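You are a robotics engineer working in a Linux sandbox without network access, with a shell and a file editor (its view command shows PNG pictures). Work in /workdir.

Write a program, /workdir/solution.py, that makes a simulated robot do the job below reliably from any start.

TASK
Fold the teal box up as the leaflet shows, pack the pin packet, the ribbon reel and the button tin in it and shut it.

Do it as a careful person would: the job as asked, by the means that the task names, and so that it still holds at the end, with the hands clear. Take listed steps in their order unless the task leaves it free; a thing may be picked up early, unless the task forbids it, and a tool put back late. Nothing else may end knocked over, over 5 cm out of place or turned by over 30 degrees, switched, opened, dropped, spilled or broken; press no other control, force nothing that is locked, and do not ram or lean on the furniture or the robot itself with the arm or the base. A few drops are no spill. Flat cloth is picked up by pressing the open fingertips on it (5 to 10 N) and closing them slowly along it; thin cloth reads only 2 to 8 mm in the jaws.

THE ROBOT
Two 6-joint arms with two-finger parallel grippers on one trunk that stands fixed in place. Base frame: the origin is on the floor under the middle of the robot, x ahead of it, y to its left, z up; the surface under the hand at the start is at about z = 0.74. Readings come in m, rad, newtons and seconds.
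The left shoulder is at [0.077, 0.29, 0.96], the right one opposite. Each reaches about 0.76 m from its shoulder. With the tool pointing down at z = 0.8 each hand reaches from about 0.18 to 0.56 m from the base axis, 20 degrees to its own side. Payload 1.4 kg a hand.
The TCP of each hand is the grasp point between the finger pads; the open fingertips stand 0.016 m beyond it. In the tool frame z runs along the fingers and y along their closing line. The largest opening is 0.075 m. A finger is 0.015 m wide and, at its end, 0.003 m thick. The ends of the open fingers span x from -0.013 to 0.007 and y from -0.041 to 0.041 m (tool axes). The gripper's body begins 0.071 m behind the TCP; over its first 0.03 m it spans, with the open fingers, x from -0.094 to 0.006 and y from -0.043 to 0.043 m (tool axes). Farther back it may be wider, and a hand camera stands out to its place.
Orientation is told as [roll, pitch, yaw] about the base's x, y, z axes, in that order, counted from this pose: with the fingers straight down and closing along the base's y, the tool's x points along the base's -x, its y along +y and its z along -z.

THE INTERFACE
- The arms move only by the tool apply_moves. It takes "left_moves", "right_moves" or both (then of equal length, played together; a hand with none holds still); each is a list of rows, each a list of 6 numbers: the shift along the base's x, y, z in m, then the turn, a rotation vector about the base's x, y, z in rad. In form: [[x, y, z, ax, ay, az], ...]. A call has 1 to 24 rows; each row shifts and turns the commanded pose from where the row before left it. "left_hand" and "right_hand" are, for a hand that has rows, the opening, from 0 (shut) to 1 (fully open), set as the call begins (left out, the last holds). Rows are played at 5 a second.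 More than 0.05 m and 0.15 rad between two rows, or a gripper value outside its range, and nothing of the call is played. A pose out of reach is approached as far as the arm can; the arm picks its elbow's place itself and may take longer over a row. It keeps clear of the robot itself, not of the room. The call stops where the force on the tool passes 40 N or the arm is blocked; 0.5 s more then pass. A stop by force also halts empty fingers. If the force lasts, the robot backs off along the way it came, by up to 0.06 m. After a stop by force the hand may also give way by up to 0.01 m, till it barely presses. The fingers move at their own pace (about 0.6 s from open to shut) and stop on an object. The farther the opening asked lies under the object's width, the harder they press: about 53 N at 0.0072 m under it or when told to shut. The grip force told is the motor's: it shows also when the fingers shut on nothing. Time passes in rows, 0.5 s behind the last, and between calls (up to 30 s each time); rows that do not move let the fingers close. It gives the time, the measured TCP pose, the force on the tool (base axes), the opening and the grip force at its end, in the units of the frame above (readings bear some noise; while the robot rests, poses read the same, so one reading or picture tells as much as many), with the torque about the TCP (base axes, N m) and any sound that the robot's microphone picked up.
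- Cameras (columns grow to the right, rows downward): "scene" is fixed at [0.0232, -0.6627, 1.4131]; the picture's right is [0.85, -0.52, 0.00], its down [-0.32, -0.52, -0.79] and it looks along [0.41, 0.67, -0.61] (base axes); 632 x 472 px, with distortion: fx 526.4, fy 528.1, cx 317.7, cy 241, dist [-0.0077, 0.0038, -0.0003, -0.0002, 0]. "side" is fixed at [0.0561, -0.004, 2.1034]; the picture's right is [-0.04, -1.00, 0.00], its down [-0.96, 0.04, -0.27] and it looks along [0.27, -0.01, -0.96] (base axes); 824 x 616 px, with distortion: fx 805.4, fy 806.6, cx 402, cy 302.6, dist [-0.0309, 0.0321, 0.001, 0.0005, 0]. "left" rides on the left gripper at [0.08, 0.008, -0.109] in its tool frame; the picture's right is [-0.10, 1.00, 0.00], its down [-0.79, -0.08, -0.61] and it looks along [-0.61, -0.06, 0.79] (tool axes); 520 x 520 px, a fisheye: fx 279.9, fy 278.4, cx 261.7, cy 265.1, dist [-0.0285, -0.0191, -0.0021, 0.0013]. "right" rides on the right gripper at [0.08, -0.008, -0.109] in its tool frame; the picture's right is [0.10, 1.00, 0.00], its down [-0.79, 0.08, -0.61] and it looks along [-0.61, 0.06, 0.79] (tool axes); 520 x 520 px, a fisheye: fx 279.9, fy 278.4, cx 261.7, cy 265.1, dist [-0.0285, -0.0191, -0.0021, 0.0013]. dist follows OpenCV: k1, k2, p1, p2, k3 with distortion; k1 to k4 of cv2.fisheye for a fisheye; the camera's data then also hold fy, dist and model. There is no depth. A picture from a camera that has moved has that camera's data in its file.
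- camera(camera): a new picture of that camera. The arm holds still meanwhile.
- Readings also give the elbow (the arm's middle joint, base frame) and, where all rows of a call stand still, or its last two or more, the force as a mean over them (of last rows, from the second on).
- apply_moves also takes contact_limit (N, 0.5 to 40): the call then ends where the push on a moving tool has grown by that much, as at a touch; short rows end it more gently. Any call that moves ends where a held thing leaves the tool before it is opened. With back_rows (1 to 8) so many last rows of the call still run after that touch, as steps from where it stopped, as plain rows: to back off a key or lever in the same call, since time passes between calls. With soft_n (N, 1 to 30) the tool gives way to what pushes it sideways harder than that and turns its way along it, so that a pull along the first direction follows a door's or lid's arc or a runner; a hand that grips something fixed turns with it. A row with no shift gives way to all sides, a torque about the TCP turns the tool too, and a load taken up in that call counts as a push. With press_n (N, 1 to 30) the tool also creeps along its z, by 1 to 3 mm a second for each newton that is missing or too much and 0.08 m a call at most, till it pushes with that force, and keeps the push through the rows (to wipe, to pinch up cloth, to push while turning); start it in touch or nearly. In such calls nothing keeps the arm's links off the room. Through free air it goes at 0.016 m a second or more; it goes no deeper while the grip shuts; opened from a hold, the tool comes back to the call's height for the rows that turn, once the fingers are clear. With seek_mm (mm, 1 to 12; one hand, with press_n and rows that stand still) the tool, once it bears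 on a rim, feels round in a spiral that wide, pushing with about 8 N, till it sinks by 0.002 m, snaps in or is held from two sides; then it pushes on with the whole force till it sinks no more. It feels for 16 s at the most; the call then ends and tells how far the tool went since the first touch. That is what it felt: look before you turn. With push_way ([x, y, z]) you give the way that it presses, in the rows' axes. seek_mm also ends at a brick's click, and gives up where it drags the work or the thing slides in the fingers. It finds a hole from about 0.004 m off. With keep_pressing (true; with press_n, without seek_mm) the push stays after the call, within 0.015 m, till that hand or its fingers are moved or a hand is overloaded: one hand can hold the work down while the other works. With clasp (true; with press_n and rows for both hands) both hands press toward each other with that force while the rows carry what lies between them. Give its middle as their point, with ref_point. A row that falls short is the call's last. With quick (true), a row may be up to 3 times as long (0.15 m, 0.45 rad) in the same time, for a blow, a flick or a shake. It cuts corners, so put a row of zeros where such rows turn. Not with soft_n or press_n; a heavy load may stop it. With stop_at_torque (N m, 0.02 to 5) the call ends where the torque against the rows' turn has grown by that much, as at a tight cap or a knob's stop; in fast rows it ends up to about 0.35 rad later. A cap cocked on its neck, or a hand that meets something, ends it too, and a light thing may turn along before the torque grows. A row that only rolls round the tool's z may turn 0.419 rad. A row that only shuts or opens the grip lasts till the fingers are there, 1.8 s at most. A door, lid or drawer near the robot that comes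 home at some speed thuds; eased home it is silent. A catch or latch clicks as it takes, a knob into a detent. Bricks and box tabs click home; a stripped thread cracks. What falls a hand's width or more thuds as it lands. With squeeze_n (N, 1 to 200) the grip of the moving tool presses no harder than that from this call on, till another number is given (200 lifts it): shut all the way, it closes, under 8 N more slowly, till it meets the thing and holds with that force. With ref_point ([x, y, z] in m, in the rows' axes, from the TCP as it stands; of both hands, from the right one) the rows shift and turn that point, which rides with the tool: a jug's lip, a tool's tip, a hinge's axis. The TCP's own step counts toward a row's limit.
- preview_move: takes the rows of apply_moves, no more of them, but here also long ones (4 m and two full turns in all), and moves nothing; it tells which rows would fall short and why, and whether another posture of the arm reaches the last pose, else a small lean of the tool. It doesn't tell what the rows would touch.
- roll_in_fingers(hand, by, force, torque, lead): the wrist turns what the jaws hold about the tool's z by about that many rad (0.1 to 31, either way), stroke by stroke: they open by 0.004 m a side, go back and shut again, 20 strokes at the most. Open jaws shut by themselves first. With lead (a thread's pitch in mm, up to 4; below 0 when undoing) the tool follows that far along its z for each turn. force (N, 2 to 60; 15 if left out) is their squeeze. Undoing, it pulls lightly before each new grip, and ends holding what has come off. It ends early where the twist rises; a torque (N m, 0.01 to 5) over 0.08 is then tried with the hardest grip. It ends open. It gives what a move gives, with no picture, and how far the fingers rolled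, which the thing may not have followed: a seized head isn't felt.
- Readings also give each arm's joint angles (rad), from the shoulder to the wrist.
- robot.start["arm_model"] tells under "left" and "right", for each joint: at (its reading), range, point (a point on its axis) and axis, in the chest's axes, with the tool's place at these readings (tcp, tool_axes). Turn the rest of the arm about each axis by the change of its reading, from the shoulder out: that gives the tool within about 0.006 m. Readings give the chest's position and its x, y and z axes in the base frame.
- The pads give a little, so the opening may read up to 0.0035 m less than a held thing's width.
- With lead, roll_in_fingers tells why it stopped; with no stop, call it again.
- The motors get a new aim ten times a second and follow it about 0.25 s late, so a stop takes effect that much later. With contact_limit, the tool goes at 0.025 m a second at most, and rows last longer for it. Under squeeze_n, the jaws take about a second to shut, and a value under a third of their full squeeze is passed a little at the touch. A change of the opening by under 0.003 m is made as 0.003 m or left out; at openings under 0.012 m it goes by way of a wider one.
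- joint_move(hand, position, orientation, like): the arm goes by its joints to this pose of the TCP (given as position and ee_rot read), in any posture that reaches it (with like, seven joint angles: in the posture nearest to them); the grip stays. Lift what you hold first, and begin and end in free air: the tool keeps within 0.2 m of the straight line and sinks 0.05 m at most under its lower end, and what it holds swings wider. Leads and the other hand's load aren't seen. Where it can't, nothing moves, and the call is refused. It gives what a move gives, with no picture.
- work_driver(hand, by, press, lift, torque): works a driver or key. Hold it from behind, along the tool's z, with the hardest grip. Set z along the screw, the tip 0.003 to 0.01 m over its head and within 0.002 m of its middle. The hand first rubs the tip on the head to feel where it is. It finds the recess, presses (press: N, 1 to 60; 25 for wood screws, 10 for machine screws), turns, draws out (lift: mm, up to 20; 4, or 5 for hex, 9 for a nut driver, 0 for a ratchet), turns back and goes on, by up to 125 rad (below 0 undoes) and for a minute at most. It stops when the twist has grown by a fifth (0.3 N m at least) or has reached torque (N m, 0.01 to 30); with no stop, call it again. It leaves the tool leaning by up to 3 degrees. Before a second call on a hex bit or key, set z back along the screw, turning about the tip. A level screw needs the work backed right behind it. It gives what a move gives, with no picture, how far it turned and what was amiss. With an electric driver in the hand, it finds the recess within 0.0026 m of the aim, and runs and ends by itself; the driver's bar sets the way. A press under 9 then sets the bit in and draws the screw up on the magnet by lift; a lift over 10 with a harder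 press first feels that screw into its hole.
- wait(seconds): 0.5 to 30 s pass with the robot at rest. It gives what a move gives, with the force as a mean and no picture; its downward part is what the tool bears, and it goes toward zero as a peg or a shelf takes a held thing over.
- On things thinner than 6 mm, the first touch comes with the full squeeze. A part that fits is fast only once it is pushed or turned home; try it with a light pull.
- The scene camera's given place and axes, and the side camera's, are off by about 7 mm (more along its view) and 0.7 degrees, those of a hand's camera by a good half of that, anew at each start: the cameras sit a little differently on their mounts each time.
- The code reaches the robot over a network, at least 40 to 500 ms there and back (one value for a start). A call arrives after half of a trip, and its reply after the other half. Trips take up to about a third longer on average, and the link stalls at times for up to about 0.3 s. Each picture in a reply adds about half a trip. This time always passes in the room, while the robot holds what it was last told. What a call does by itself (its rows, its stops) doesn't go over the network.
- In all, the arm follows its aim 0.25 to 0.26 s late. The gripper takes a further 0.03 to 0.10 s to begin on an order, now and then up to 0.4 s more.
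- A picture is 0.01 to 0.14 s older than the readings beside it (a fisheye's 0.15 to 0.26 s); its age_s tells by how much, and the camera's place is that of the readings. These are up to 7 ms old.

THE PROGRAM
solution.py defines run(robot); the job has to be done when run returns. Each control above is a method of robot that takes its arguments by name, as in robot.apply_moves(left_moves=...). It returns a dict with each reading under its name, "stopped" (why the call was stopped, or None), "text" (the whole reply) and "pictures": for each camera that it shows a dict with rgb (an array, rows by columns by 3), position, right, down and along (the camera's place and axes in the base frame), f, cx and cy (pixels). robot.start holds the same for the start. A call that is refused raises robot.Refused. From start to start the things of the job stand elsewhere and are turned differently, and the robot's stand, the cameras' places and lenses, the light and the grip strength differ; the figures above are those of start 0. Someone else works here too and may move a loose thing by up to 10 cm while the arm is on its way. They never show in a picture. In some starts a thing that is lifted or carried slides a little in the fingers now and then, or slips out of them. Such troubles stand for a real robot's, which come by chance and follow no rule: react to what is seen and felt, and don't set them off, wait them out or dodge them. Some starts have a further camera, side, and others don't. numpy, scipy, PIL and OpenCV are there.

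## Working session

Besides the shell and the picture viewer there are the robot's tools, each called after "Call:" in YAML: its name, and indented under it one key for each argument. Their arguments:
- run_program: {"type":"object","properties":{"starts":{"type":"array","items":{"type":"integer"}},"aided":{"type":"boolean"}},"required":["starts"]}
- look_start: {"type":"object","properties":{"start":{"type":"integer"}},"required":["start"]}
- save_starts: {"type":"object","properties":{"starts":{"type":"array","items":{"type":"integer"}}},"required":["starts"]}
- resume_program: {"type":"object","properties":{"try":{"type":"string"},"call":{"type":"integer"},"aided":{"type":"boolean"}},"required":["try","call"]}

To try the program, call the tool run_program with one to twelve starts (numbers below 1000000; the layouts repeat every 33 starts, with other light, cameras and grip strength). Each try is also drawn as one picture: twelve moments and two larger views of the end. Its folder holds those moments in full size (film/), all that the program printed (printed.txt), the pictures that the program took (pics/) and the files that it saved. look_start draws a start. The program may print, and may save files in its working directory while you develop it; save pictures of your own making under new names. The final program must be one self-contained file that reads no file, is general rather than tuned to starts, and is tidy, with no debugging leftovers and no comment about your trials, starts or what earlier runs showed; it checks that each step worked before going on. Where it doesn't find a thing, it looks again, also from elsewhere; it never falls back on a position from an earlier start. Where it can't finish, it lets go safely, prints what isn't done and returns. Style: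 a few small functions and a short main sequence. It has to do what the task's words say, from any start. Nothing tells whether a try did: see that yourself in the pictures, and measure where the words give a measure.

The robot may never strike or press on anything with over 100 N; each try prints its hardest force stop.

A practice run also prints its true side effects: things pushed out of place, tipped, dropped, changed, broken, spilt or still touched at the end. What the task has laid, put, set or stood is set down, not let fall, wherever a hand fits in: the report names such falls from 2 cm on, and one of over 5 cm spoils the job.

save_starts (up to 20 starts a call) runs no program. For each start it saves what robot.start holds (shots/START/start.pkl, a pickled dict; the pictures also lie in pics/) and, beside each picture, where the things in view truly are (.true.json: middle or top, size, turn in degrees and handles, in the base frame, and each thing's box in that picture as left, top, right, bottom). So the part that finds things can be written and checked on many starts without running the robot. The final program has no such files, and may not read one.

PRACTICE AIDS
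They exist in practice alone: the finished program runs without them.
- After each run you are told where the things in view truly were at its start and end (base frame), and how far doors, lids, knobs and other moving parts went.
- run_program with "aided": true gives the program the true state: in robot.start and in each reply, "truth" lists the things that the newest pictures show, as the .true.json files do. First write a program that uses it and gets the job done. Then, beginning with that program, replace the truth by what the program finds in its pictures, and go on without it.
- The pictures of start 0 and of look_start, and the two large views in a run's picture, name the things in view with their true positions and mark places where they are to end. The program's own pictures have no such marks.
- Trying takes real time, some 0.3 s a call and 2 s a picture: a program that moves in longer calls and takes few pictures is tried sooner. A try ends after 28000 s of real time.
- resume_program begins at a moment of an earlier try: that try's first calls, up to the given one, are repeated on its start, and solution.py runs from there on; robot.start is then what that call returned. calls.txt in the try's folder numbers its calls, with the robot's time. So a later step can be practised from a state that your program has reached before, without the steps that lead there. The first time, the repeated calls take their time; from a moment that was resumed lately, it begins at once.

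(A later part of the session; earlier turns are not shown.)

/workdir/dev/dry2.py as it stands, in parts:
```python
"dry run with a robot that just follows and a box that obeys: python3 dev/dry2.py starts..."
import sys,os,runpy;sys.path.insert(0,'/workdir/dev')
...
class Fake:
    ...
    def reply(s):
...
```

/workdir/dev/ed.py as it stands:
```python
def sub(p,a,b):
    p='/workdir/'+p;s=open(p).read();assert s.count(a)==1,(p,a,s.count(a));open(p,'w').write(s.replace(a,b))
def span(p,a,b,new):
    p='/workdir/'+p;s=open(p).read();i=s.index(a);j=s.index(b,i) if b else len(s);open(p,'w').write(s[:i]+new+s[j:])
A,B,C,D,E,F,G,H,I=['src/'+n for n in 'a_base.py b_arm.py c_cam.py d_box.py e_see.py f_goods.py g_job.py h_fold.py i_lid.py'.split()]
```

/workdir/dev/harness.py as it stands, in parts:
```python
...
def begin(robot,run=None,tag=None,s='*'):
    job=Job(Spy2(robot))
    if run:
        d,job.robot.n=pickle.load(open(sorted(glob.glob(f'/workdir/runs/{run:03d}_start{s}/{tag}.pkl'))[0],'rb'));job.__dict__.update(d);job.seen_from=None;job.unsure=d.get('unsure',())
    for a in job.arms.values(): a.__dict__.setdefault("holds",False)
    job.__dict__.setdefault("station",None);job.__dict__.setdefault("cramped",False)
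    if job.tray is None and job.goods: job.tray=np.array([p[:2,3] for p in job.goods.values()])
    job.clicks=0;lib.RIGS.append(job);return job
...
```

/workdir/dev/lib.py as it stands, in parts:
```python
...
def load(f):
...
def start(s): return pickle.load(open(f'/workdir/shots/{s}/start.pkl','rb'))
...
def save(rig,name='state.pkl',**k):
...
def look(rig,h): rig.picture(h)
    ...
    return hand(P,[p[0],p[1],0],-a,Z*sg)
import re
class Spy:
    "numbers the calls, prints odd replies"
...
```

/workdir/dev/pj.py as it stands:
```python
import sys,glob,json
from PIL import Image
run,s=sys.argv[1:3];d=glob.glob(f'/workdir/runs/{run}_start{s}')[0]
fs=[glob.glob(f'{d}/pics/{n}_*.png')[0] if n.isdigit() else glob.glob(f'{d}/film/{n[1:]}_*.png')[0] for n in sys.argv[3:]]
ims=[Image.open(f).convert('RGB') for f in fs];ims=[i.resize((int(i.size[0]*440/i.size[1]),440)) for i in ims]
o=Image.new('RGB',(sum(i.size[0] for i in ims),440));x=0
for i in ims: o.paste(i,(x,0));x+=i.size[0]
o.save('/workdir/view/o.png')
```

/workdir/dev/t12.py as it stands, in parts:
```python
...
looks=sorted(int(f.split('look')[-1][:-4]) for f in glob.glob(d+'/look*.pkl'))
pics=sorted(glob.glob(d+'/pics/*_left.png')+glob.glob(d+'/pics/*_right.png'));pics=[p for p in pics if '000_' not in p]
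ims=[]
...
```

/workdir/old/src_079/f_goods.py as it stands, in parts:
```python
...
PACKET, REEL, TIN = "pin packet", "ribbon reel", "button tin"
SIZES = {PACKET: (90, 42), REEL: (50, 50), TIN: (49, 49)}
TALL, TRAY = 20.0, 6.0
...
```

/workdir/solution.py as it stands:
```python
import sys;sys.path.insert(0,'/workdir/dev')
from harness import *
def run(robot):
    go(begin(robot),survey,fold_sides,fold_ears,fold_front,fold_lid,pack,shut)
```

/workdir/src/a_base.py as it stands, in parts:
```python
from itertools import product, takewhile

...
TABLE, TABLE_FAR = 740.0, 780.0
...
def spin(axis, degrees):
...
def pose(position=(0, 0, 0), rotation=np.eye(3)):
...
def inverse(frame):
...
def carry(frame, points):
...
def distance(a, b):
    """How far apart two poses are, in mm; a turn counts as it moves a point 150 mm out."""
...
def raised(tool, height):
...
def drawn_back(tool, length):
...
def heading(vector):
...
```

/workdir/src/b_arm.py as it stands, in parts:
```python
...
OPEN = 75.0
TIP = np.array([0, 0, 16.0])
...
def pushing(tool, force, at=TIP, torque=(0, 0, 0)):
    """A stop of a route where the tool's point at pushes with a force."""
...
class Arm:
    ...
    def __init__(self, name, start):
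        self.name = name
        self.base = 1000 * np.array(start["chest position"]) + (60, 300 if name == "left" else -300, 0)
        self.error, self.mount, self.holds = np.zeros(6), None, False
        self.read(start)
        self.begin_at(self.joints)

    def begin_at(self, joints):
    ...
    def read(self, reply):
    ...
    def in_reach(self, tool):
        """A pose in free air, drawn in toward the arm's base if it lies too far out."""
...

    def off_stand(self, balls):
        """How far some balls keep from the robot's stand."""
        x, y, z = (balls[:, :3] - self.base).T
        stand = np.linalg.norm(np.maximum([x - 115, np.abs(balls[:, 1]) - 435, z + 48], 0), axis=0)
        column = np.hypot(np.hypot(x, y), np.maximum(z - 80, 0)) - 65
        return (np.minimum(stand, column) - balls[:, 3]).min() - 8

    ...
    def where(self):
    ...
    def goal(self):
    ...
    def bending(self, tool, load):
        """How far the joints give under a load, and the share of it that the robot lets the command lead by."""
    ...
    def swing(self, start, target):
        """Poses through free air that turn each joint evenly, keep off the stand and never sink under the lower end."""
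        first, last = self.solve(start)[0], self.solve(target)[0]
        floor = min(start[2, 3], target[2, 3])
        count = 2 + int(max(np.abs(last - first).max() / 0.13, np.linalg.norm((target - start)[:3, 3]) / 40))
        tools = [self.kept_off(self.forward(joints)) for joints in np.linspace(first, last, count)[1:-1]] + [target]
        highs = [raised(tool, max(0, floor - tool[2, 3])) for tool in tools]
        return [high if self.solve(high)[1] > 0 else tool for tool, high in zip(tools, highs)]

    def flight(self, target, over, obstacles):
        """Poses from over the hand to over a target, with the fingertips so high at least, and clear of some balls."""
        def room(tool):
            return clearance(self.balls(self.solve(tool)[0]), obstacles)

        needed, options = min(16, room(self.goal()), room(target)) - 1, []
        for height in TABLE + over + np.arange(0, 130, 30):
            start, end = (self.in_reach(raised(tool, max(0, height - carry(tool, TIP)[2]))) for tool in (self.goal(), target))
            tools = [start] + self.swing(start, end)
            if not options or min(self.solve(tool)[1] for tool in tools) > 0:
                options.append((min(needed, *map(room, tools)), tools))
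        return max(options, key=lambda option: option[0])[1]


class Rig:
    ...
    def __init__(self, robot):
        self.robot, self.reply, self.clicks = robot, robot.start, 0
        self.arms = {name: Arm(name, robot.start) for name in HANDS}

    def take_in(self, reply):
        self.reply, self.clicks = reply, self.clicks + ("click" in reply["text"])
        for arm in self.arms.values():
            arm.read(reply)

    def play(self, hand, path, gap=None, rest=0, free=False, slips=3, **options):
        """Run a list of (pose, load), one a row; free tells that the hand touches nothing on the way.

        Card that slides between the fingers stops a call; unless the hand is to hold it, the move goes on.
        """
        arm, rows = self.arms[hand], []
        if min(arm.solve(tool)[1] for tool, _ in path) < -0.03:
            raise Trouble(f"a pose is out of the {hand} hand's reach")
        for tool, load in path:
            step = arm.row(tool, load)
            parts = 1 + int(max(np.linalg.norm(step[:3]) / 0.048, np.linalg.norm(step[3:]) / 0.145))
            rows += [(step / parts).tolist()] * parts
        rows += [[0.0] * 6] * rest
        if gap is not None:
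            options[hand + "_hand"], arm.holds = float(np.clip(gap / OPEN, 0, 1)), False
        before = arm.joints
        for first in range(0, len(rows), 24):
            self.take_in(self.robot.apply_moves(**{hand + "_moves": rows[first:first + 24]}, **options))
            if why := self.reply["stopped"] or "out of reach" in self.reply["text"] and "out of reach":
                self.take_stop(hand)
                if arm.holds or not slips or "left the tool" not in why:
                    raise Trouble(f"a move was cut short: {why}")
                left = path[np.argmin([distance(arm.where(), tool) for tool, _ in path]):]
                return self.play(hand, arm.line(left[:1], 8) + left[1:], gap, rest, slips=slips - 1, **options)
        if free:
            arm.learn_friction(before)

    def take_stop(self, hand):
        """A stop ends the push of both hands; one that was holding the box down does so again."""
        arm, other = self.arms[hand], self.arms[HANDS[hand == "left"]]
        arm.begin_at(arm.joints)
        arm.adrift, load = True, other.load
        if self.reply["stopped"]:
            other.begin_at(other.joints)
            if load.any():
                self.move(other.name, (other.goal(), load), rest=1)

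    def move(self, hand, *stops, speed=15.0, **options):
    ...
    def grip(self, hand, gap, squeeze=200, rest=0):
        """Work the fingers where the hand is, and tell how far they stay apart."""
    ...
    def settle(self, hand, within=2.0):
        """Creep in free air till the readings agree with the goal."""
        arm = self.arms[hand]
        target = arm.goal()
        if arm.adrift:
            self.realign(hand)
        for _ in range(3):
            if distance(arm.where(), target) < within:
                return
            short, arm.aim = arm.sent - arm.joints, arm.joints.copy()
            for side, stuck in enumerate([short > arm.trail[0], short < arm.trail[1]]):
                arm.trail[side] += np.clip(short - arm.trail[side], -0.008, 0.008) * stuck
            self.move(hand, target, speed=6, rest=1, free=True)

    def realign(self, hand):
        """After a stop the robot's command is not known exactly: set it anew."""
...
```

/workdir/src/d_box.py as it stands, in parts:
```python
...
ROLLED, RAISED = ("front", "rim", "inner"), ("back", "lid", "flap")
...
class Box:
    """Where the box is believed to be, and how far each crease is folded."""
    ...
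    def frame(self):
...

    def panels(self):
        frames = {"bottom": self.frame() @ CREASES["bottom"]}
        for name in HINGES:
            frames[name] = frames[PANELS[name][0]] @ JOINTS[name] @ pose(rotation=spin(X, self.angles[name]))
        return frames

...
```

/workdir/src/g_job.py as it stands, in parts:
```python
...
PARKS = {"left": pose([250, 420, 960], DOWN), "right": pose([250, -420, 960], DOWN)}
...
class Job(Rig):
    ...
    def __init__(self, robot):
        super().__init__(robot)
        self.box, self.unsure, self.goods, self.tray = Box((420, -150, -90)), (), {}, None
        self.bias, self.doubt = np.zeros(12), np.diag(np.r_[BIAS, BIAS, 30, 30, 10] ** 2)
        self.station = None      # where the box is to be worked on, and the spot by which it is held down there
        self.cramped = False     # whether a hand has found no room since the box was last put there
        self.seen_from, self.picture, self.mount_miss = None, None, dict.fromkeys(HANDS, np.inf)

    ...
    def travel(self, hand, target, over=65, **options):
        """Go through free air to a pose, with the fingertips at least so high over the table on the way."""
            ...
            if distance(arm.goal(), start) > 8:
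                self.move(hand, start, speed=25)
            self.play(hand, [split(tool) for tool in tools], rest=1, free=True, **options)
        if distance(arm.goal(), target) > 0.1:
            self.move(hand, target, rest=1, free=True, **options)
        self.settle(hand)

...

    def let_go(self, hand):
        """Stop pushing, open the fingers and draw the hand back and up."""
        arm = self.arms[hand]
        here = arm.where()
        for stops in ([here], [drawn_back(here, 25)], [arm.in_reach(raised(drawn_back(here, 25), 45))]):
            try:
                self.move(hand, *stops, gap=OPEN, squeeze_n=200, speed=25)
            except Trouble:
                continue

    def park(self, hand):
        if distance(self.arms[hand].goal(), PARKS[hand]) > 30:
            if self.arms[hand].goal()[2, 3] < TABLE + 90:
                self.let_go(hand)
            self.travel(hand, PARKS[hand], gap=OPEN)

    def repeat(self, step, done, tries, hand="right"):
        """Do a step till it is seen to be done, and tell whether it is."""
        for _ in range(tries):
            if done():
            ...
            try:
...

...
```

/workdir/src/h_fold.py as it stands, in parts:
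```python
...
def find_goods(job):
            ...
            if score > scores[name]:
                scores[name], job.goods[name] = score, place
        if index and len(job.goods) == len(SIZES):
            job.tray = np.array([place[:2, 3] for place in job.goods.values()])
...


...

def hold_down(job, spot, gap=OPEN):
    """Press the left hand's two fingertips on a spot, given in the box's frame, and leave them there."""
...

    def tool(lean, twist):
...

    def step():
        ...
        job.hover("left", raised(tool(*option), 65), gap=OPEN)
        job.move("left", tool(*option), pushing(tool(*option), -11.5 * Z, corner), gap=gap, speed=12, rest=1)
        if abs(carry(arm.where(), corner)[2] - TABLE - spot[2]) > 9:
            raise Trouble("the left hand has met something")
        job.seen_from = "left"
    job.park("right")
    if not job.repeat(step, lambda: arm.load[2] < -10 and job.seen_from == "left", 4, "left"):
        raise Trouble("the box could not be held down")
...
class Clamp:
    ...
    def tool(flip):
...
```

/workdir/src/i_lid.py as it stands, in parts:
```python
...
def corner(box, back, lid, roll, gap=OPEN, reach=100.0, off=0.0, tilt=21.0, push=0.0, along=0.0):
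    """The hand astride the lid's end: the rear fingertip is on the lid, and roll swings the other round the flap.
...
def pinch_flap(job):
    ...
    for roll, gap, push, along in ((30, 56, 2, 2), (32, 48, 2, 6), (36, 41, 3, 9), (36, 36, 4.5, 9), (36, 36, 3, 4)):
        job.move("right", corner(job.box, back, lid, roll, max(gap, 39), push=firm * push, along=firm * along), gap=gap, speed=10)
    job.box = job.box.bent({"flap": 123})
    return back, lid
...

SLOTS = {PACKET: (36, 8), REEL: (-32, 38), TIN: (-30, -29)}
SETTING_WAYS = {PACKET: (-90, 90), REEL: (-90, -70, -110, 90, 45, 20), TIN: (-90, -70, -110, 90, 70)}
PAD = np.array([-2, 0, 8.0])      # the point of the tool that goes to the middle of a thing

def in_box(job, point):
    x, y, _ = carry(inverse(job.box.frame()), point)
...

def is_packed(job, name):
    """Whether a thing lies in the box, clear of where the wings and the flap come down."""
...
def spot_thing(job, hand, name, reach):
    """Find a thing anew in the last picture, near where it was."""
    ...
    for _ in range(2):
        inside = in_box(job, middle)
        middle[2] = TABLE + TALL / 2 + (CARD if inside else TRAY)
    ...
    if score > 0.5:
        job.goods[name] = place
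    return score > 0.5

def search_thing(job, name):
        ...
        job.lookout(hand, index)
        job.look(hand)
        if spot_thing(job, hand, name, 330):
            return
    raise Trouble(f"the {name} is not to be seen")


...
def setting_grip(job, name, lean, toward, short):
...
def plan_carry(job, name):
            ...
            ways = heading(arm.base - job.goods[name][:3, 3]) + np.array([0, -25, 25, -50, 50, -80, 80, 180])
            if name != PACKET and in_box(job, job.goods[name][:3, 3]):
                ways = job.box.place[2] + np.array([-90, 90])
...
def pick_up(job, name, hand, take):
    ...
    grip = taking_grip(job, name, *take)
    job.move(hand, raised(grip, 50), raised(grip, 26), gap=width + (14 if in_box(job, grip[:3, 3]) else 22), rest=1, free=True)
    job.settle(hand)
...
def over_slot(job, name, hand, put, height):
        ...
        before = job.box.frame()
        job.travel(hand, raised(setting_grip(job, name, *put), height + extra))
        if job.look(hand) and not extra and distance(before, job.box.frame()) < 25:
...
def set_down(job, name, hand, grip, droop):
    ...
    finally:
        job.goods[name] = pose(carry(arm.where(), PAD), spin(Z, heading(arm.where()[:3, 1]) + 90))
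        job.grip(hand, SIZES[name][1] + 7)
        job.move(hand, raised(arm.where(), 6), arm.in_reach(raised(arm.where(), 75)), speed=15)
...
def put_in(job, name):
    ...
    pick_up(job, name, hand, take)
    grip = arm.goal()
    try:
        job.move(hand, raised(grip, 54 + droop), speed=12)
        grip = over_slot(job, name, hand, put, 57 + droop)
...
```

```bash
cd /workdir/dev; python3 - <<'E'
from ed import *
sub(A,"from itertools import product","import re\nfrom itertools import product")
# arm: cargo
sub(B,"self.error, self.mount, self.holds = np.zeros(6), None, False","self.error, self.mount, self.holds = np.zeros(6), None, False\n        self.cargo = np.zeros((0, 3))       # the lower corners of a held thing, in the tool frame")
sub(B,'''    def off_stand(self''','''    def lowest(self, tool):
        """The height of the fingertips, or of what they hold."""
        return carry(tool, np.r_[[TIP], self.cargo])[:, 2].min()

    def off_stand(self''')
sub(B,"floor = min(start[2, 3], target[2, 3])","floor = min(self.lowest(start), self.lowest(target))")
sub(B,"max(0, floor - tool[2, 3])","max(0, floor - self.lowest(tool))")
sub(B,"height - carry(tool, TIP)[2]","height - self.lowest(tool)")
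sub(B,"self.robot, self.reply, self.clicks = robot, robot.start, 0","self.robot, self.reply, self.clicks, self.stops = robot, robot.start, 0, 0")
sub(B,'''            if why := self.reply["stopped"] or "out of reach" in self.reply["text"] and "out of reach":
''','''            short = re.findall(r"short by ([\\d.]+) m", self.reply["text"])
            arm.adrift |= bool(short)
            if why := self.reply["stopped"] or any(float(length) > 0.004 for length in short) and "out of reach":
''')
sub(B,'''        arm.adrift, load = True, other.load
        if self.reply["stopped"]:
            other.begin_at(other.joints)
''','''        arm.adrift, load, self.stops = True, other.load, self.stops + 1
        if self.reply["stopped"]:
            other.begin_at(other.joints)
            other.adrift = True
''')
# box
sub(D,'''    def panels(self):''','''    def holds(self, point):
        x, y, _ = carry(inverse(self.frame()), point)
        return abs(x) < 80 and abs(y) < 72

    def panels(self):''')
# job
sub(G,'''        self.box, self.unsure, self.goods, self.tray = Box((420, -150, -90)), (), {}, None
''','''        self.box, self.unsure, self.tray = Box((420, -150, -90)), (), None
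        self.loose, self.boxed = {}, {}      # where the goods were seen, and where in the box
''')
sub(G,'''    def take_in(self, reply):
        super()''','''    @property
    def goods(self):
        return {**self.loose, **{name: self.box.frame() @ place for name, place in self.boxed.items()}}

    def found(self, name, place):
        self.loose[name], self.boxed[name] = place, inverse(self.box.frame()) @ place
        if not self.box.holds(place[:3, 3]):
            del self.boxed[name]

    def take_in(self, reply):
        super()''')
sub(G,'''                self.move(hand, start, speed=25)
''','''                self.move(hand, start, speed=25)
            if arm.adrift:
                self.realign(hand)
''')
span(G,"    def let_go(","    def repeat(",'''    def let_go(self, hand):
        """Stop pushing, open the fingers and draw the hand away; over the box's floor it goes straight up."""
        arm = self.arms[hand]
        here = arm.where()
        away = raised(here, 25) if hand == "left" or self.boxed and arm.lowest(here) < TABLE + 40 else drawn_back(here, 25)
        for stop in (here, away, raised(away, 45)):
            try:
                self.move(hand, arm.in_reach(stop), gap=OPEN, squeeze_n=200, speed=25)
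            except Trouble:
                continue

    def park(self, hand):
        arm = self.arms[hand]
        if arm.load.any():
            self.let_go(hand)
        if distance(arm.goal(), PARKS[hand]) > 30:
            self.travel(hand, PARKS[hand], gap=OPEN)

''')
# fold
sub(H,'''                scores[name], job.goods[name] = score, place
''','''                scores[name] = score
                job.found(name, place)
''')
sub(H,'''        job.move("left", tool(*option), pushing(tool(*option), -11.5 * Z, corner), gap=gap, speed=12, rest=1)
        if abs(carry(arm.where(), corner)[2] - TABLE - spot[2]) > 9:
''','''        force = 11.5 * arm.bending(*pushing(tool(*option), -13 * Z, corner))[1]
        job.move("left", tool(*option), pushing(tool(*option), -force * Z, corner), speed=12, rest=1)
        if carry(arm.where(), corner)[2] > TABLE + spot[2] + 9:
''')
sub(H,"def hold_down(job, spot, gap=OPEN):","def hold_down(job, spot):")
sub(H,'lambda: arm.load[2] < -10 and job.seen_from == "left"','lambda: arm.load.any() and job.seen_from == "left"')
# packing
sub(I,"SLOTS = {PACKET: (36, 8), REEL: (-32, 38), TIN: (-30, -29)}","SLOTS = {PACKET: (36, 8), REEL: (-32, 39), TIN: (-30, -26)}")
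span(I,"def in_box(","def is_packed(","")
s=open('/workdir/'+I).read();s=s.replace("in_box(job, job.goods[name][:3, 3])","name in job.boxed").replace("in_box(job, grip[:3, 3])","name in job.boxed").replace("in_box(job, middle)","job.box.holds(middle)");open('/workdir/'+I,'w').write(s)
sub(I,"        job.goods[name] = place\n","        job.found(name, place)\n")
sub(I,'''        job.goods[name] = pose(carry(arm.where(), PAD), spin(Z, heading(arm.where()[:3, 1]) + 90))
''','''        job.found(name, pose(carry(arm.where(), PAD), spin(Z, heading(arm.where()[:3, 1]) + 90)))
        arm.cargo = arm.cargo[:0]
''')
sub(I,'''        job.look(hand)
        if not spot_thing(job, hand, name, 150):
''','''        job.look(hand)
        for other in set(job.boxed) - {name}:
            spot_thing(job, hand, other, 20)
        if not spot_thing(job, hand, name, 150):
''')
sub(I,'''    grip = arm.goal()
    try:
''','''    grip, (length, width) = arm.goal(), SIZES[name]
    corners = np.array(list(product((-length, length), (-width, width), [-TALL]))) / 2
    arm.cargo = carry(inverse(grip) @ job.goods[name], corners)
    try:
''')
sub(I,"job.travel(hand, raised(setting_grip(job, name, *put), height + extra))","job.travel(hand, raised(setting_grip(job, name, *put), height + extra), over=70)")
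sub(I,'''        job.move("right", corner(job.box, back, lid, roll, max(gap, 39), push=firm * push, along=firm * along), gap=gap, speed=10)
''','''        for _ in range(3):
            stops = job.stops
            job.move("right", corner(job.box, back, lid, roll, max(gap, 39), push=firm * push, along=firm * along),
                     gap=gap, speed=10)
            if job.stops == stops:
                break
            job.look("right")
            job.unsure = RAISED
''')
E
python3 - <<'E'
import re
p='/workdir/dev/harness.py';s=open(p).read()
s=s.replace('''    for a in job.arms.values(): a.__dict__.setdefault("holds",False)''','''        if 'goods' in d:
            for k,v in job.__dict__.pop('goods').items(): job.found(k,v)
    for a in job.arms.values(): a.__dict__.setdefault("holds",False);a.__dict__.setdefault("cargo",np.zeros((0,3)))''')
open(p,'w').write(s)
E
grep -n "in_box\|job.goods\[[a-z]*\] *=" ../src/*.py; grep -n "goods" dry2.py lib.py | head; timeout 550 python3 dry2.py 0 25 30 2>&1 | tail -8
```

```text
dry2.py:22:    if not hasattr(job,'f'): job.f=1;job.box=Box(POSE[S]);job.box.place[2]=(job.box.place[2]+290)%360-290;job.goods={n:pose(TR[S][n][0],spin(Z,TR[S][n][1])) for n in SIZES};job.tray=np.array([p[:2,3] for p in job.goods.values()])
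dry2.py:32:lib.find_goods=lambda job:None
t4 
   
25 FAILED AttributeError("property 'goods' of 'Job' object has no setter")
t5 
   
30 FAILED AttributeError("property 'goods' of 'Job' object has no setter")
t4 
   
```

```bash
cd /workdir/dev; python3 - <<'E'
from ed import *
sub(I,"REEL: (-32, 39)","REEL: (-32, 38)")
sub('dev/dry2.py',"job.goods={n:","job.loose={n:")
E
cat dry2.py | sed -n 1,60p; timeout 550 python3 dry2.py 0 25 30 2>&1 | tail -8
```

```text
"dry run with a robot that just follows and a box that obeys: python3 dev/dry2.py starts..."
import sys,os,runpy;sys.path.insert(0,'/workdir/dev')
from harness import *
import harness
TR=pickle.load(open('/workdir/dev/trays.pkl','rb'))
class Fake:
    Refused=RuntimeError
    def __init__(s,n): s.start=start(n);s.t=0;s.n=n;s.g={h:75 for h in HANDS}
    def reply(s):
        out={'t':s.t,'stopped':None,'text':'click' if s.g['right']<5 else '','truth':[]}
        for h,a in lib.RIGS[-1].arms.items():
            T=a.forward(a.aim);out[h+'_position']=T[:3,3]/1000;out[h+'_ee_rot']=Rotation.from_matrix(T[:3,:3]@DOWN).as_euler('xyz')
            out[h+'_finger_gap']=s.g[h]/1000;out[h+'_wrist_force']=np.zeros(3)
        return out
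    def apply_moves(s,**k):
        for h in HANDS:
            if h+'_hand' in k: s.g[h]=66 if k[h+'_hand']==0.4 and k.get('squeeze_n',200)<20 else max(75*k[h+'_hand'],HELD[0])
        s.t+=0.2*len(k.get('left_moves') or k['right_moves'])+1;return s.reply()
    def wait(s,seconds): s.t+=seconds;return s.reply()
HELD=[2.5]
def flook(job,hand,*a,**k):
    if not hasattr(job,'f'): job.f=1;job.box=Box(POSE[S]);job.box.place[2]=(job.box.place[2]+290)%360-290;job.loose={n:pose(TR[S][n][0],spin(Z,TR[S][n][1])) for n in SIZES};job.tray=np.array([p[:2,3] for p in job.goods.values()])
    job.unsure=();job.seen_from=hand;job.reply['t']+=1;return True
Job.look=flook;Job.shoot=lambda j,h:None;lib.spot_thing=lambda *a:True
_pu=lib.plan_carry
def pc(job,name):
    p=_pu(job,name);HELD[0]=SIZES[name][1];OUT.append(f'{p[0][0]}{p[1][0]}>{p[2][0]}/{p[2][1]}');return p
lib.plan_carry=pc
_sh=lib.hold_down
def hd(*a): HELD[0]=2.5;_sh(*a)
lib.hold_down=hd
lib.find_goods=lambda job:None
row=Arm.row;low={}
def spyrow(a,T,load):
    q=a.solve(T)[0];o=[b for b in lib.RIGS[-1].arms.values() if b is not a][0];B=a.balls(q)
    new=[a.room([T],np.array([[0,0,0,1.]])),clearance(B,o.balls(o.aim)),(B[:10,2]-B[:10,3]).min()-TABLE];low['v']=np.minimum(low.get('v',999),new)
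    if os.environ.get('V') and (new[1]<32 or new[0]<0.03 or new[2]<10): log('LOW',a.name,np.array(new)*[100,1,1],(100*q).round())
    return row(a,T,load)
Arm.row=spyrow
def st(job,tag): v=low.pop('v',[0,0,0]);OUT.append(f'{tag[-5:]}:{v[0]:.2f}/{v[1]:.0f}/{v[2]:.0f}')
harness.stage=st;os.chdir('/tmp');Job.note=lambda job,t:OUT.append(f'<{t}>')
for S in map(int,sys.argv[1:]):
    OUT=[];HELD[0]=2.5;open('log.txt','w');low.clear();print(S,end=' ');runpy.run_path('/workdir/solution.py')['run'](Fake(S));print('   ',*list(dict.fromkeys(OUT))[1:16])
0 t926 F89 Rim80 In98 B88 Lid92 Fl87 LS90 LF90 LB90 LW96 RS90 RF90 RB90 RW96
    sides:0.25/154/17 _ears:0.19/41/87 front:0.26/214/44 d_lid:0.28/52/17 l14>28/-90 r21>21/-90 r14>14/90 pack:0.15/142/17 shut:0.15/47/37
25 t910 F89 Rim80 In98 B88 Lid92 Fl87 LS90 LF90 LB90 LW96 RS90 RF90 RB90 RW96
    sides:0.06/154/17 _ears:0.25/41/71 front:0.26/214/44 d_lid:0.28/52/17 r53>42/90 l53>47/-90 l47>42/-110 pack:0.04/168/0 shut:0.15/47/37
30 t935 F89 Rim80 In98 B88 Lid92 Fl87 LS90 LF90 LB90 LW96 RS90 RF90 RB90 RW96
    sides:0.06/154/17 _ears:0.19/41/87 front:0.26/214/44 d_lid:0.28/52/17 l42>42/-90 l47>47/-90 l35>35/-90 pack:0.22/161/11 shut:0.15/47/37
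```

```bash
cd /workdir; cp solution.py dev/stub.py; cat src/[a-x]_*.py > solution.py; python3 -m pyflakes solution.py 2>&1 | head; python3 -c "import ast;ast.parse(open('solution.py').read())"; wc solution.py; nproc
```

```text
python3.13: No module named pyflakes
 1841 11227 88869 solution.py
2
```

Call:
run_program:
  starts: [48,52,63,36]

```text
start 48: the program ran to its end; ended at 2040 s after 1043 calls; force stops 0; side effects: none; picture: runs/080_start48/film.png
truly, at the start (base frame, m): teal box middle [0.416, -0.252, 0.741], turned -115.0 degrees; pin packet middle [0.25, -0.008, 0.756], turned 87.0 degrees; teal box inside top [0.417, -0.253, 0.743], turned -115.0 degrees; ribbon reel middle [0.326, -0.011, 0.756], turned -96.0 degrees; button tin middle [0.4, -0.028, 0.756], turned 76.0 degrees; goods tray middle [0.325, -0.016, 0.745], turned 84.0 degrees; teal box front wall middle [0.327, -0.21, 0.741], turned to -0.0 degrees (shut 90.0, open 0.0); teal box wall top middle [0.304, -0.2, 0.741], turned to -0.0 degrees (shut 90.0, open 0.0); teal box inner wall middle [0.282, -0.189, 0.741], turned to 0.0 degrees (shut 90.0, open 0.0); teal box left front ear middle [0.369, -0.116, 0.741], turned to -0.0 degrees (shut 90.0, open 0.0); teal box right front ear middle [0.281, -0.303, 0.741], turned to -0.0 degrees (shut 90.0, open 0.0); teal box right side middle [0.372, -0.345, 0.741], turned to 0.0 degrees (shut 90.0, open 0.0); teal box left side middle [0.46, -0.159, 0.741], turned to 0.0 degrees (shut 90.0, open 0.0); teal box back wall middle [0.505, -0.294, 0.741], turned to -0.0 degrees (shut 90.0, open 0.0); teal box right back ear middle [0.46, -0.387, 0.741], turned to 0.0 degrees (shut 90.0, open 0.0); teal box left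 back ear middle [0.548, -0.2, 0.741], turned to 0.0 degrees (shut 90.0, open 0.0)
truly, at the end (base frame, m): teal box middle [0.354, -0.039, 0.812], turned -153.0 degrees; pin packet middle [0.249, -0.002, 0.756], turned 88.0 degrees; teal box inside top [0.353, -0.037, 0.811], turned -153.0 degrees; ribbon reel middle [0.324, -0.003, 0.756], turned -95.0 degrees; teal box lid flap middle [0.238, 0.19, 0.757], turned to 53.1 degrees (shut 90.0, open 0.0); teal box left lid wing middle [0.341, 0.158, 0.781], turned to 90.3 degrees (shut 90.0, open 0.0); teal box lid middle [0.271, 0.125, 0.797], turned to 5.6 degrees (shut 90.0, open 0.0); yellow t-shirt middle [0.541, 0.307, 0.772], its own corners (two of the hem, then the upper outer ends) [[0.537, 0.386, 0.741], [0.545, 0.314, 0.741], [0.443, 0.258, 0.741], [0.618, 0.362, 0.741]], the middle of its top edge [0.518, 0.223, 0.745], 20% lying open; teal box right front ear middle [0.335, -0.122, 0.772], turned to 89.6 degrees (shut 90.0, open 0.0); teal box right lid wing middle [0.205, 0.089, 0.781], turned to 94.4 degrees (shut 90.0, open 0.0); teal box right side middle [0.279, -0.071, 0.791], turned to 88.6 degrees (shut 90.0, open 0.0); teal box front wall middle [0.385, -0.1, 0.772], turned to 89.4 degrees (shut 90.0, open 0.0); teal box back wall middle [0.311, 0.046, 0.826], turned to 27.9 degrees (shut 90.0, open 0.0); teal box inner wall middle [0.382, -0.094, 0.773], turned to 97.0 degrees (shut 90.0, open 0.0); sewing caddy middle [0.527, 0.64, 0.767], turned -90.0 degrees; teal box left back ear middle [0.371, 0.055, 0.809], turned to 90.9 degrees (shut 90.0, open 0.0)
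truly, parts that move: teal box front wall turns from 90 (shut) to 0 (open) degrees: -0 at the start, -0.1 to 90.7 on the way, 89.4 at the end; teal box wall top turns from 90 (shut) to 0 (open) degrees: -0 at the start, -0 to 91.7 on the way, 81.9 at the end; teal box inner wall turns from 90 (shut) to 0 (open) degrees: 0 at the start, 0 to 109.1 on the way, 97 at the end; teal box left front ear turns from 90 (shut) to 0 (open) degrees: -0 at the start, -42.7 to 155.3 on the way, 89.5 at the end; teal box right front ear turns from 90 (shut) to 0 (open) degrees: -0 at the start, -10.8 to 142 on the way, 89.6 at the end; teal box right side turns from 90 (shut) to 0 (open) degrees: 0 at the start, 0 to 141.4 on the way, 88.6 at the end; teal box left side turns from 90 (shut) to 0 (open) degrees: 0 at the start, 0 to 150.2 on the way, 89.8 at the end; teal box back wall turns from 90 (shut) to 0 (open) degrees: -0 at the start, -2.3 to 90.6 on the way, 27.9 at the end
trying again: the pin packet is not to be seen
trying again: the pin packet is not to be seen
trying again: the pin packet is not to be seen
trying again: the pin packet is not to be seen
trying again: the pin packet is not to be seen
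trying again: the pin packet could not be packed
trying again: the pin packet is not to be seen
trying again: the pin packet is not to be seen
trying again: the pin packet is not to be seen
trying again: the pin packet is not to be seen
trying again: the pin packet is not to be seen
trying again: the pin packet could not be packed
Not done: packing, shutting the box

start 52: the program ran to its end; ended at 1428 s after 728 calls; force stops 0; side effects: none; picture: runs/080_start52/film.png
truly, at the start (base frame, m): teal box middle [0.33, -0.127, 0.741], turned 172.0 degrees; pin packet middle [0.487, 0.228, 0.756], turned -93.0 degrees; teal box inside top [0.33, -0.128, 0.743], turned 172.0 degrees; ribbon reel middle [0.412, 0.232, 0.756], turned 84.0 degrees; button tin middle [0.337, 0.249, 0.756], turned -104.0 degrees; teal box front wall middle [0.344, -0.029, 0.741], turned to -0.0 degrees (shut 90.0, open 0.0); teal box wall top middle [0.347, -0.005, 0.741], turned to -0.0 degrees (shut 90.0, open 0.0); teal box inner wall middle [0.351, 0.02, 0.741], turned to 0.0 degrees (shut 90.0, open 0.0); teal box right side middle [0.228, -0.112, 0.741], turned to 0.0 degrees (shut 90.0, open 0.0); teal box right front ear middle [0.242, -0.013, 0.741], turned to -0.0 degrees (shut 90.0, open 0.0); teal box left side middle [0.432, -0.141, 0.741], turned to 0.0 degrees (shut 90.0, open 0.0); teal box left front ear middle [0.446, -0.042, 0.741], turned to -0.0 degrees (shut 90.0, open 0.0); teal box back wall middle [0.316, -0.224, 0.741], turned to -0.0 degrees (shut 90.0, open 0.0); goods tray middle [0.412, 0.236, 0.745], turned -96.0 degrees; teal box right back ear middle [0.214, -0.209, 0.741], turned to 0.0 degrees (shut 90.0, open 0.0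); teal box left back ear middle [0.418, -0.238, 0.741], turned to 0.0 degrees (shut 90.0, open 0.0)
truly, at the end (base frame, m): teal box middle [0.425, -0.042, 0.741], turned 179.0 degrees; pin packet middle [0.388, -0.065, 0.753], turned 90.0 degrees; teal box inside top [0.425, -0.043, 0.743], turned 179.0 degrees; ribbon reel middle [0.457, -0.088, 0.753], turned -73.0 degrees; button tin middle [0.45, -0.04, 0.753], turned 96.0 degrees; teal box lid flap middle [0.421, -0.192, 0.896], turned to 88.5 degrees (shut 90.0, open 0.0); teal box right lid wing middle [0.346, -0.167, 0.831], turned to 93.6 degrees (shut 90.0, open 0.0); goods tray middle [0.413, 0.237, 0.745], turned -96.0 degrees; teal box lid middle [0.421, -0.183, 0.823], turned to 51.1 degrees (shut 90.0, open 0.0); yellow t-shirt middle [0.541, 0.457, 0.772], its own corners (two of the hem, then the upper outer ends) [[0.537, 0.536, 0.741], [0.545, 0.464, 0.741], [0.443, 0.408, 0.741], [0.618, 0.512, 0.741]], the middle of its top edge [0.518, 0.373, 0.745], 20% lying open; teal box left lid wing middle [0.498, -0.171, 0.831], turned to 90.3 degrees (shut 90.0, open 0.0); teal box right back ear middle [0.365, -0.114, 0.764], turned to 87.5 degrees (shut 90.0, open 0.0); teal box back wall middle [0.422, -0.139, 0.748], turned to 18.8 degrees (shut 90.0, open 0.0); teal box left back ear middle [0.481, -0.115, 0.763], turned to 91.8 degrees (shut 90.0, open 0.0); teal box right side middle [0.343, -0.04, 0.763], turned to 88.5 degrees (shut 90.0, open 0.0); teal box right front ear middle [0.372, 0.033, 0.764], turned to 89.5 degrees (shut 90.0, open 0.0)
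truly, parts that move: teal box front wall turns from 90 (shut) to 0 (open) degrees: -0 at the start, -0.1 to 91 on the way, 89.4 at the end; teal box wall top turns from 90 (shut) to 0 (open) degrees: -0 at the start, -0.1 to 87.6 on the way, 79.9 at the end; teal box inner wall turns from 90 (shut) to 0 (open) degrees: 0 at the start, 0 to 110.9 on the way, 99 at the end; teal box right side turns from 90 (shut) to 0 (open) degrees: 0 at the start, 0 to 137.2 on the way, 88.5 at the end; teal box right front ear turns from 90 (shut) to 0 (open) degrees: -0 at the start, -5.9 to 151.5 on the way, 89.5 at the end; teal box left side turns from 90 (shut) to 0 (open) degrees: 0 at the start, 0 to 148.7 on the way, 88.5 at the end; teal box left front ear turns from 90 (shut) to 0 (open) degrees: -0 at the start, -32.9 to 156.2 on the way, 89.8 at the end; teal box back wall turns from 90 (shut) to 0 (open) degrees: -0 at the start, -0.6 to 90.7 on the way, 18.8 at the end
trying again: the outer finger has missed the edge
trying again: a pose is out of the right hand's reach
trying again: a pose is out of the right hand's reach
trying again: a pose is out of the right hand's reach
trying again: the lid does not stay shut
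trying again: a pose is out of the right hand's reach
trying again: a pose is out of the right hand's reach
trying again: a pose is out of the right hand's reach
trying again: a pose is out of the right hand's reach
trying again: the lid does not stay shut
Not done: shutting the box

start 63: the program ran to its end; ended at 1272 s after 631 calls; force stops 0; side effects: none; picture: runs/080_start63/film.png
truly, at the start (base frame, m): teal box middle [0.408, -0.023, 0.741], turned -117.0 degrees; pin packet middle [0.608, 0.198, 0.756], turned -127.0 degrees; teal box inside top [0.409, -0.024, 0.743], turned -117.0 degrees; ribbon reel middle [0.547, 0.243, 0.756], turned 50.0 degrees; button tin middle [0.495, 0.298, 0.756], turned -138.0 degrees; teal box right front ear middle [0.272, -0.068, 0.741], turned to -0.0 degrees (shut 90.0, open 0.0); teal box front wall middle [0.321, 0.022, 0.741], turned to -0.0 degrees (shut 90.0, open 0.0); teal box wall top middle [0.299, 0.034, 0.741], turned to -0.0 degrees (shut 90.0, open 0.0); teal box inner wall middle [0.277, 0.045, 0.741], turned to 0.0 degrees (shut 90.0, open 0.0); teal box right side middle [0.361, -0.114, 0.741], turned to 0.0 degrees (shut 90.0, open 0.0); goods tray middle [0.55, 0.247, 0.745], turned -130.0 degrees; teal box left front ear middle [0.366, 0.115, 0.741], turned to -0.0 degrees (shut 90.0, open 0.0); teal box right back ear middle [0.447, -0.159, 0.741], turned to 0.0 degrees (shut 90.0, open 0.0); yellow t-shirt middle [0.541, 0.507, 0.772], its own corners (two of the hem, then the upper outer ends) [[0.537, 0.586, 0.741], [0.545, 0.514, 0.741], [0.443, 0.458, 0.741], [0.618, 0.562, 0.741]], the middle of its top edge [0.518, 0.423, 0.745], 20% lying open; teal box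 left side middle [0.455, 0.069, 0.741], turned to 0.0 degrees (shut 90.0, open 0.0); teal box back wall middle [0.495, -0.068, 0.741], turned to -0.0 degrees (shut 90.0, open 0.0)
truly, at the end (base frame, m): teal box middle [0.4, -0.17, 0.741], turned 179.0 degrees; pin packet middle [0.364, -0.176, 0.753], turned 90.0 degrees; teal box inside top [0.4, -0.171, 0.743], turned 179.0 degrees; ribbon reel middle [0.428, -0.209, 0.753], turned -114.0 degrees; button tin middle [0.428, -0.147, 0.753], turned 30.0 degrees; teal box right back ear middle [0.342, -0.242, 0.763], turned to 89.3 degrees (shut 90.0, open 0.0); teal box back wall middle [0.399, -0.247, 0.763], turned to 87.3 degrees (shut 90.0, open 0.0); teal box right lid wing middle [0.324, -0.174, 0.765], turned to 94.2 degrees (shut 90.0, open 0.0); teal box right side middle [0.318, -0.169, 0.763], turned to 89.7 degrees (shut 90.0, open 0.0); teal box left back ear middle [0.456, -0.244, 0.763], turned to 89.6 degrees (shut 90.0, open 0.0); teal box lid middle [0.4, -0.177, 0.781], turned to 95.4 degrees (shut 90.0, open 0.0); yellow t-shirt middle [0.541, 0.507, 0.772], its own corners (two of the hem, then the upper outer ends) [[0.537, 0.586, 0.741], [0.545, 0.514, 0.741], [0.443, 0.458, 0.741], [0.618, 0.562, 0.741]], the middle of its top edge [0.518, 0.423, 0.745], 20% lying open; teal box left lid wing middle [0.477, -0.176, 0.765], turned to 89.7 degrees (shut 90.0, open 0.0); teal box right front ear middle [0.346, -0.096, 0.763], turned to 89.5 degrees (shut 90.0, open 0.0); teal box left side middle [0.481, -0.171, 0.763], turned to 89.7 degrees (shut 90.0, open 0.0); goods tray middle [0.55, 0.247, 0.745], turned -130.0 degrees
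truly, parts that move: teal box right front ear turns from 90 (shut) to 0 (open) degrees: -0 at the start, -7.7 to 153.7 on the way, 89.5 at the end; teal box front wall turns from 90 (shut) to 0 (open) degrees: -0 at the start, -0 to 91.6 on the way, 89.4 at the end; teal box wall top turns from 90 (shut) to 0 (open) degrees: -0 at the start, -0 to 99.5 on the way, 82.2 at the end; teal box inner wall turns from 90 (shut) to 0 (open) degrees: 0 at the start, 0 to 107.3 on the way, 96.7 at the end; teal box right side turns from 90 (shut) to 0 (open) degrees: 0 at the start, 0 to 138.1 on the way, 89.7 at the end; teal box left front ear turns from 90 (shut) to 0 (open) degrees: -0 at the start, -2.1 to 155.7 on the way, 89.5 at the end; teal box right back ear turns from 90 (shut) to 0 (open) degrees: 0 at the start, -7.7 to 145.1 on the way, 89.3 at the end; teal box left side turns from 90 (shut) to 0 (open) degrees: 0 at the start, 0 to 135.4 on the way, 89.7 at the end
trying again: the outer finger has missed the edge
trying again: the outer finger has missed the edge
trying again: a move was cut short: stopped in row 7 (left hand): the held thing left the tool; the commanded pose is now the measured one

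start 36: the program ran to its end; ended at 1184 s after 578 calls; force stops 0; side effects: none; picture: runs/080_start36/film.png
truly, at the start (base frame, m): teal box middle [0.32, -0.055, 0.741], turned -145.0 degrees; pin packet middle [0.479, 0.231, 0.756], turned -91.0 degrees; teal box inside top [0.321, -0.057, 0.743], turned -145.0 degrees; ribbon reel middle [0.404, 0.232, 0.756], turned 86.0 degrees; button tin middle [0.329, 0.246, 0.756], turned -102.0 degrees; teal box front wall middle [0.265, 0.026, 0.741], turned to -0.0 degrees (shut 90.0, open 0.0); teal box wall top middle [0.25, 0.046, 0.741], turned to -0.0 degrees (shut 90.0, open 0.0); teal box right front ear middle [0.179, -0.031, 0.741], turned to -0.0 degrees (shut 90.0, open 0.0); teal box right side middle [0.236, -0.114, 0.741], turned to 0.0 degrees (shut 90.0, open 0.0); teal box inner wall middle [0.236, 0.066, 0.741], turned to 0.0 degrees (shut 90.0, open 0.0); teal box left front ear middle [0.348, 0.086, 0.741], turned to -0.0 degrees (shut 90.0, open 0.0); teal box left side middle [0.405, 0.003, 0.741], turned to 0.0 degrees (shut 90.0, open 0.0); teal box back wall middle [0.376, -0.136, 0.741], turned to -0.0 degrees (shut 90.0, open 0.0); goods tray middle [0.405, 0.236, 0.745], turned -94.0 degrees; teal box right back ear middle [0.291, -0.194, 0.741], turned to 0.0 degrees (shut 90.0, open 0.0); teal box left back ear middle [0.461, -0.077, 0.741], turned to 0.0 degrees (shut 90.0, open 0.0)
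truly, at the end (base frame, m): teal box middle [0.397, -0.177, 0.741], turned 177.0 degrees; pin packet middle [0.36, -0.181, 0.753], turned 87.0 degrees; teal box inside top [0.397, -0.179, 0.743], turned 177.0 degrees; ribbon reel middle [0.423, -0.212, 0.753], turned -76.0 degrees; button tin middle [0.423, -0.147, 0.753], turned 97.0 degrees; teal box right back ear middle [0.336, -0.247, 0.763], turned to 89.5 degrees (shut 90.0, open 0.0); teal box back wall middle [0.393, -0.255, 0.763], turned to 87.3 degrees (shut 90.0, open 0.0); goods tray middle [0.405, 0.237, 0.745], turned -94.0 degrees; teal box right lid wing middle [0.321, -0.178, 0.765], turned to 94.3 degrees (shut 90.0, open 0.0); teal box right side middle [0.316, -0.173, 0.763], turned to 89.7 degrees (shut 90.0, open 0.0); yellow t-shirt middle [0.541, 0.457, 0.772], its own corners (two of the hem, then the upper outer ends) [[0.537, 0.536, 0.741], [0.545, 0.464, 0.741], [0.443, 0.408, 0.741], [0.618, 0.512, 0.741]], the middle of its top edge [0.518, 0.373, 0.745], 20% lying open; teal box left back ear middle [0.45, -0.254, 0.763], turned to 89.5 degrees (shut 90.0, open 0.0); teal box lid middle [0.397, -0.184, 0.781], turned to 95.4 degrees (shut 90.0, open 0.0); teal box left lid wing middle [0.474, -0.186, 0.765], turned to 89.7 degrees (shut 90.0, open 0.0); teal box left side middle [0.479, -0.182, 0.763], turned to 89.7 degrees (shut 90.0, open 0.0); teal box right front ear middle [0.347, -0.101, 0.763], turned to 89.5 degrees (shut 90.0, open 0.0)
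truly, parts that move: teal box front wall turns from 90 (shut) to 0 (open) degrees: -0 at the start, -0.1 to 91.2 on the way, 89.4 at the end; teal box wall top turns from 90 (shut) to 0 (open) degrees: -0 at the start, -0 to 91.7 on the way, 81 at the end; teal box right front ear turns from 90 (shut) to 0 (open) degrees: -0 at the start, -10 to 152.8 on the way, 89.5 at the end; teal box right side turns from 90 (shut) to 0 (open) degrees: 0 at the start, 0 to 141 on the way, 89.7 at the end; teal box inner wall turns from 90 (shut) to 0 (open) degrees: 0 at the start, 0 to 108.9 on the way, 97.9 at the end; teal box left front ear turns from 90 (shut) to 0 (open) degrees: -0 at the start, -11.2 to 155.4 on the way, 89.5 at the end; teal box left side turns from 90 (shut) to 0 (open) degrees: 0 at the start, 0 to 139.7 on the way, 89.7 at the end; teal box back wall turns from 90 (shut) to 0 (open) degrees: -0 at the start, -1.4 to 90.6 on the way, 87.3 at the end
trying again: the outer finger has missed the edge
```

```bash
cd /workdir; cp solution.py old/solution_080.py; python3 - <<'E'
from PIL import Image
import glob
fs=sorted(glob.glob('runs/080_start48/film/*.png'));print([f[-12:] for f in fs])
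ims=[Image.open(f).convert('RGB') for f in fs[7:]]
o=Image.new('RGB',(1500,800))
for k,i in enumerate(ims): o.paste(i.crop((70,0,570,400)),(500*(k%3),400*(k//3)))
o.save('view/o.png')
E
ls runs/080_start48/pics | grep png | tr '\n' ' ' | sed 's/_left.png/l/g; s/_right.png/r/g'; ls runs/080_start52/pics | grep png | tail -32 | tr '\n' ' ' | sed 's/_left.png/l/g; s/_right.png/r/g'
```

```text
['lm/00_0s.png', 'm/01_53s.png', '/02_100s.png', '/03_165s.png', '/04_285s.png', '/05_454s.png', '/06_734s.png', '/07_904s.png', '08_1118s.png', '09_1383s.png', '10_1709s.png', '11_2040s.png']
000l 000r 000_scene.png 000_side.png 008r 014r 023l 029l 037r 050r 063r 075r 083r 092l 098r 1005l 1010l 1015l 1019l 1024l 1028l 1036r 1041r 1045r 1048r 1051r 1057r 1062l 1065l 1070l 1073l 1076l 1080l 1086r 1090r 1094r 1099r 1102r 110r 122r 131r 144r 148r 162r 168r 179r 183r 194r 197r 209r 212r 224r 229r 240r 252r 265r 282r 288r 298r 308r 313r 335r 346r 354r 362l 370r 383r 395r 403r 416r 421r 432r 444r 455r 461r 471r 479r 483r 493r 498r 505r 517r 524l 529l 534l 537l 542l 546l 554r 558r 562r 567r 572r 577r 584l 590l 595l 599l 604l 606l 613r 617r 622r 627r 632r 637r 644l 649l 654l 659l 664l 669l 677r 681r 686r 689r 694r 697r 705l 708l 713l 716l 722l 727l 736r 739r 744r 746r 750r 756r 762l 766l 771l 776l 781l 786l 793r 796r 801r 805r 810r 823r 831l 835l 840l 843l 849l 854l 861r 866r 871r 874r 878r 882r 890l 894l 899l 902l 907l 911l 920r 924r 927r 931r 934r 941r 947l 952l 956l 961l 964l 968l 977r 981r 984r 989r 994r 998r 612r 615r 619r 625r 630r 651r 654r 657r 666r 669r 672r 676r 685r 689r 692r 701r 710r 713r 725r 727r 730r 733r 742r 744r 746r 750r 759r 761r 763r 766r 775r 777r 
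```

View /workdir/view/o.png

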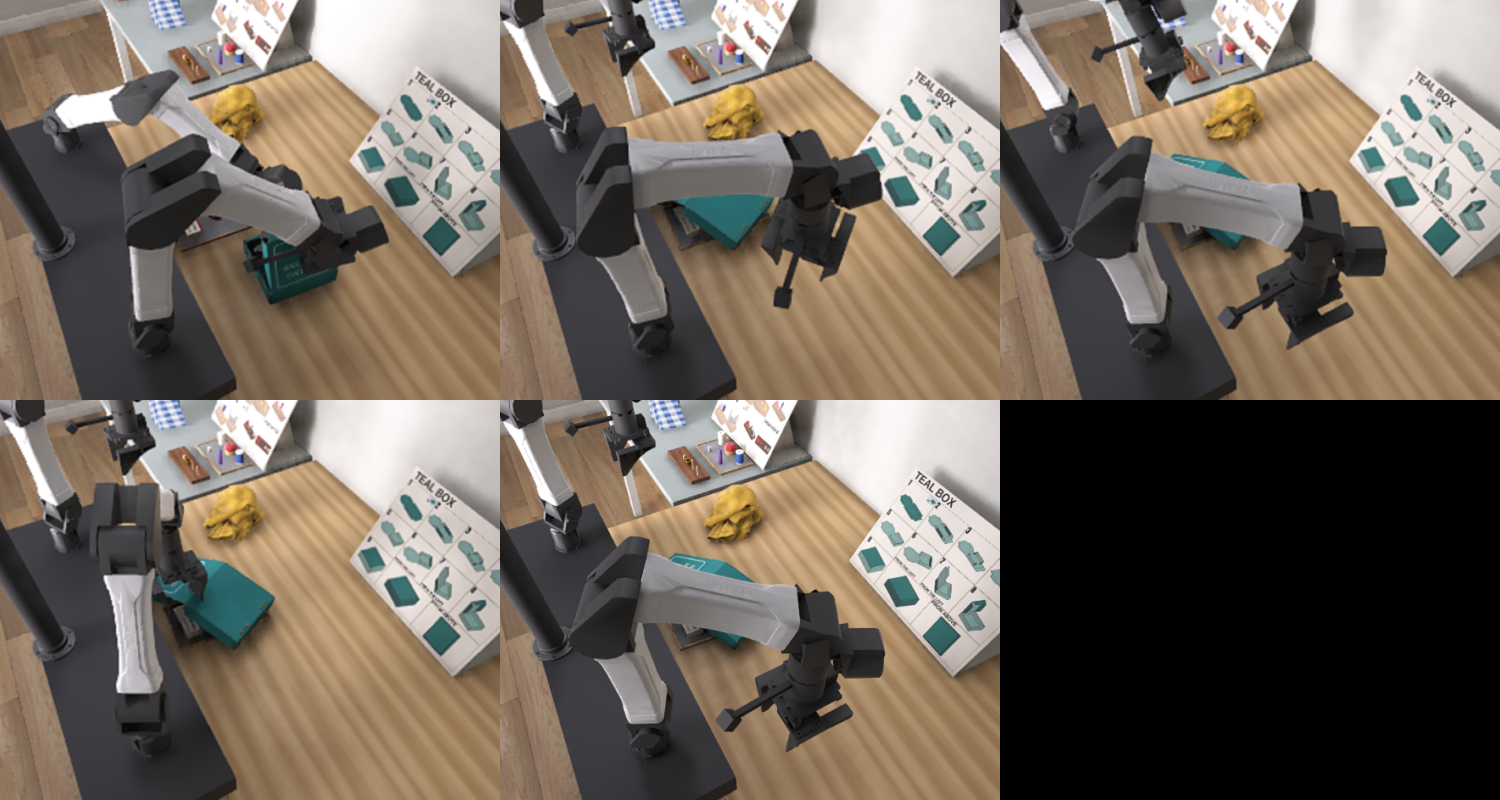

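```bash
cd /workdir; python3 dev/pj.py 080 48 493 498 505 517; grep -n camera runs/080_start48/calls.txt | awk '$2>860 && $2<1010 {printf "%s:%s ", $1,$2}'; echo; awk '$2>895 && $2<960 {printf "%s:%s:%s ", $1,$2,substr($4,1,5)}' runs/080_start48/calls.txt
```

```text
441:441:876.0 446:446:887.9 452:452:907.7 464:464:933.0 471:471:944.1 475:475:952.1 480:480:961.4 483:483:968.1 488:488:978.3 492:492:986.2 500:500:1000.1 503:503:1007.9 
448:896.3:apply 449:897.6:apply 450:904.3:wait 451:907.6:apply 452:907.7:camer 453:912.5:apply 454:913.6:apply 455:914.7:apply 456:921.1:apply 457:922.1:apply 458:923.2:apply 459:924.2:apply 460:925.5:apply 461:929.5:apply 462:931.8:apply 463:932.9:apply 464:933.0:camer 465:937.2:apply 466:938.3:apply 467:940.7:apply 468:941.8:apply 469:942.9:apply 470:944.0:apply 471:944.1:camer 472:949.6:apply 473:950.8:apply 474:951.9:apply 475:952.1:camer 476:957.8:apply 477:959.1:apply 
```

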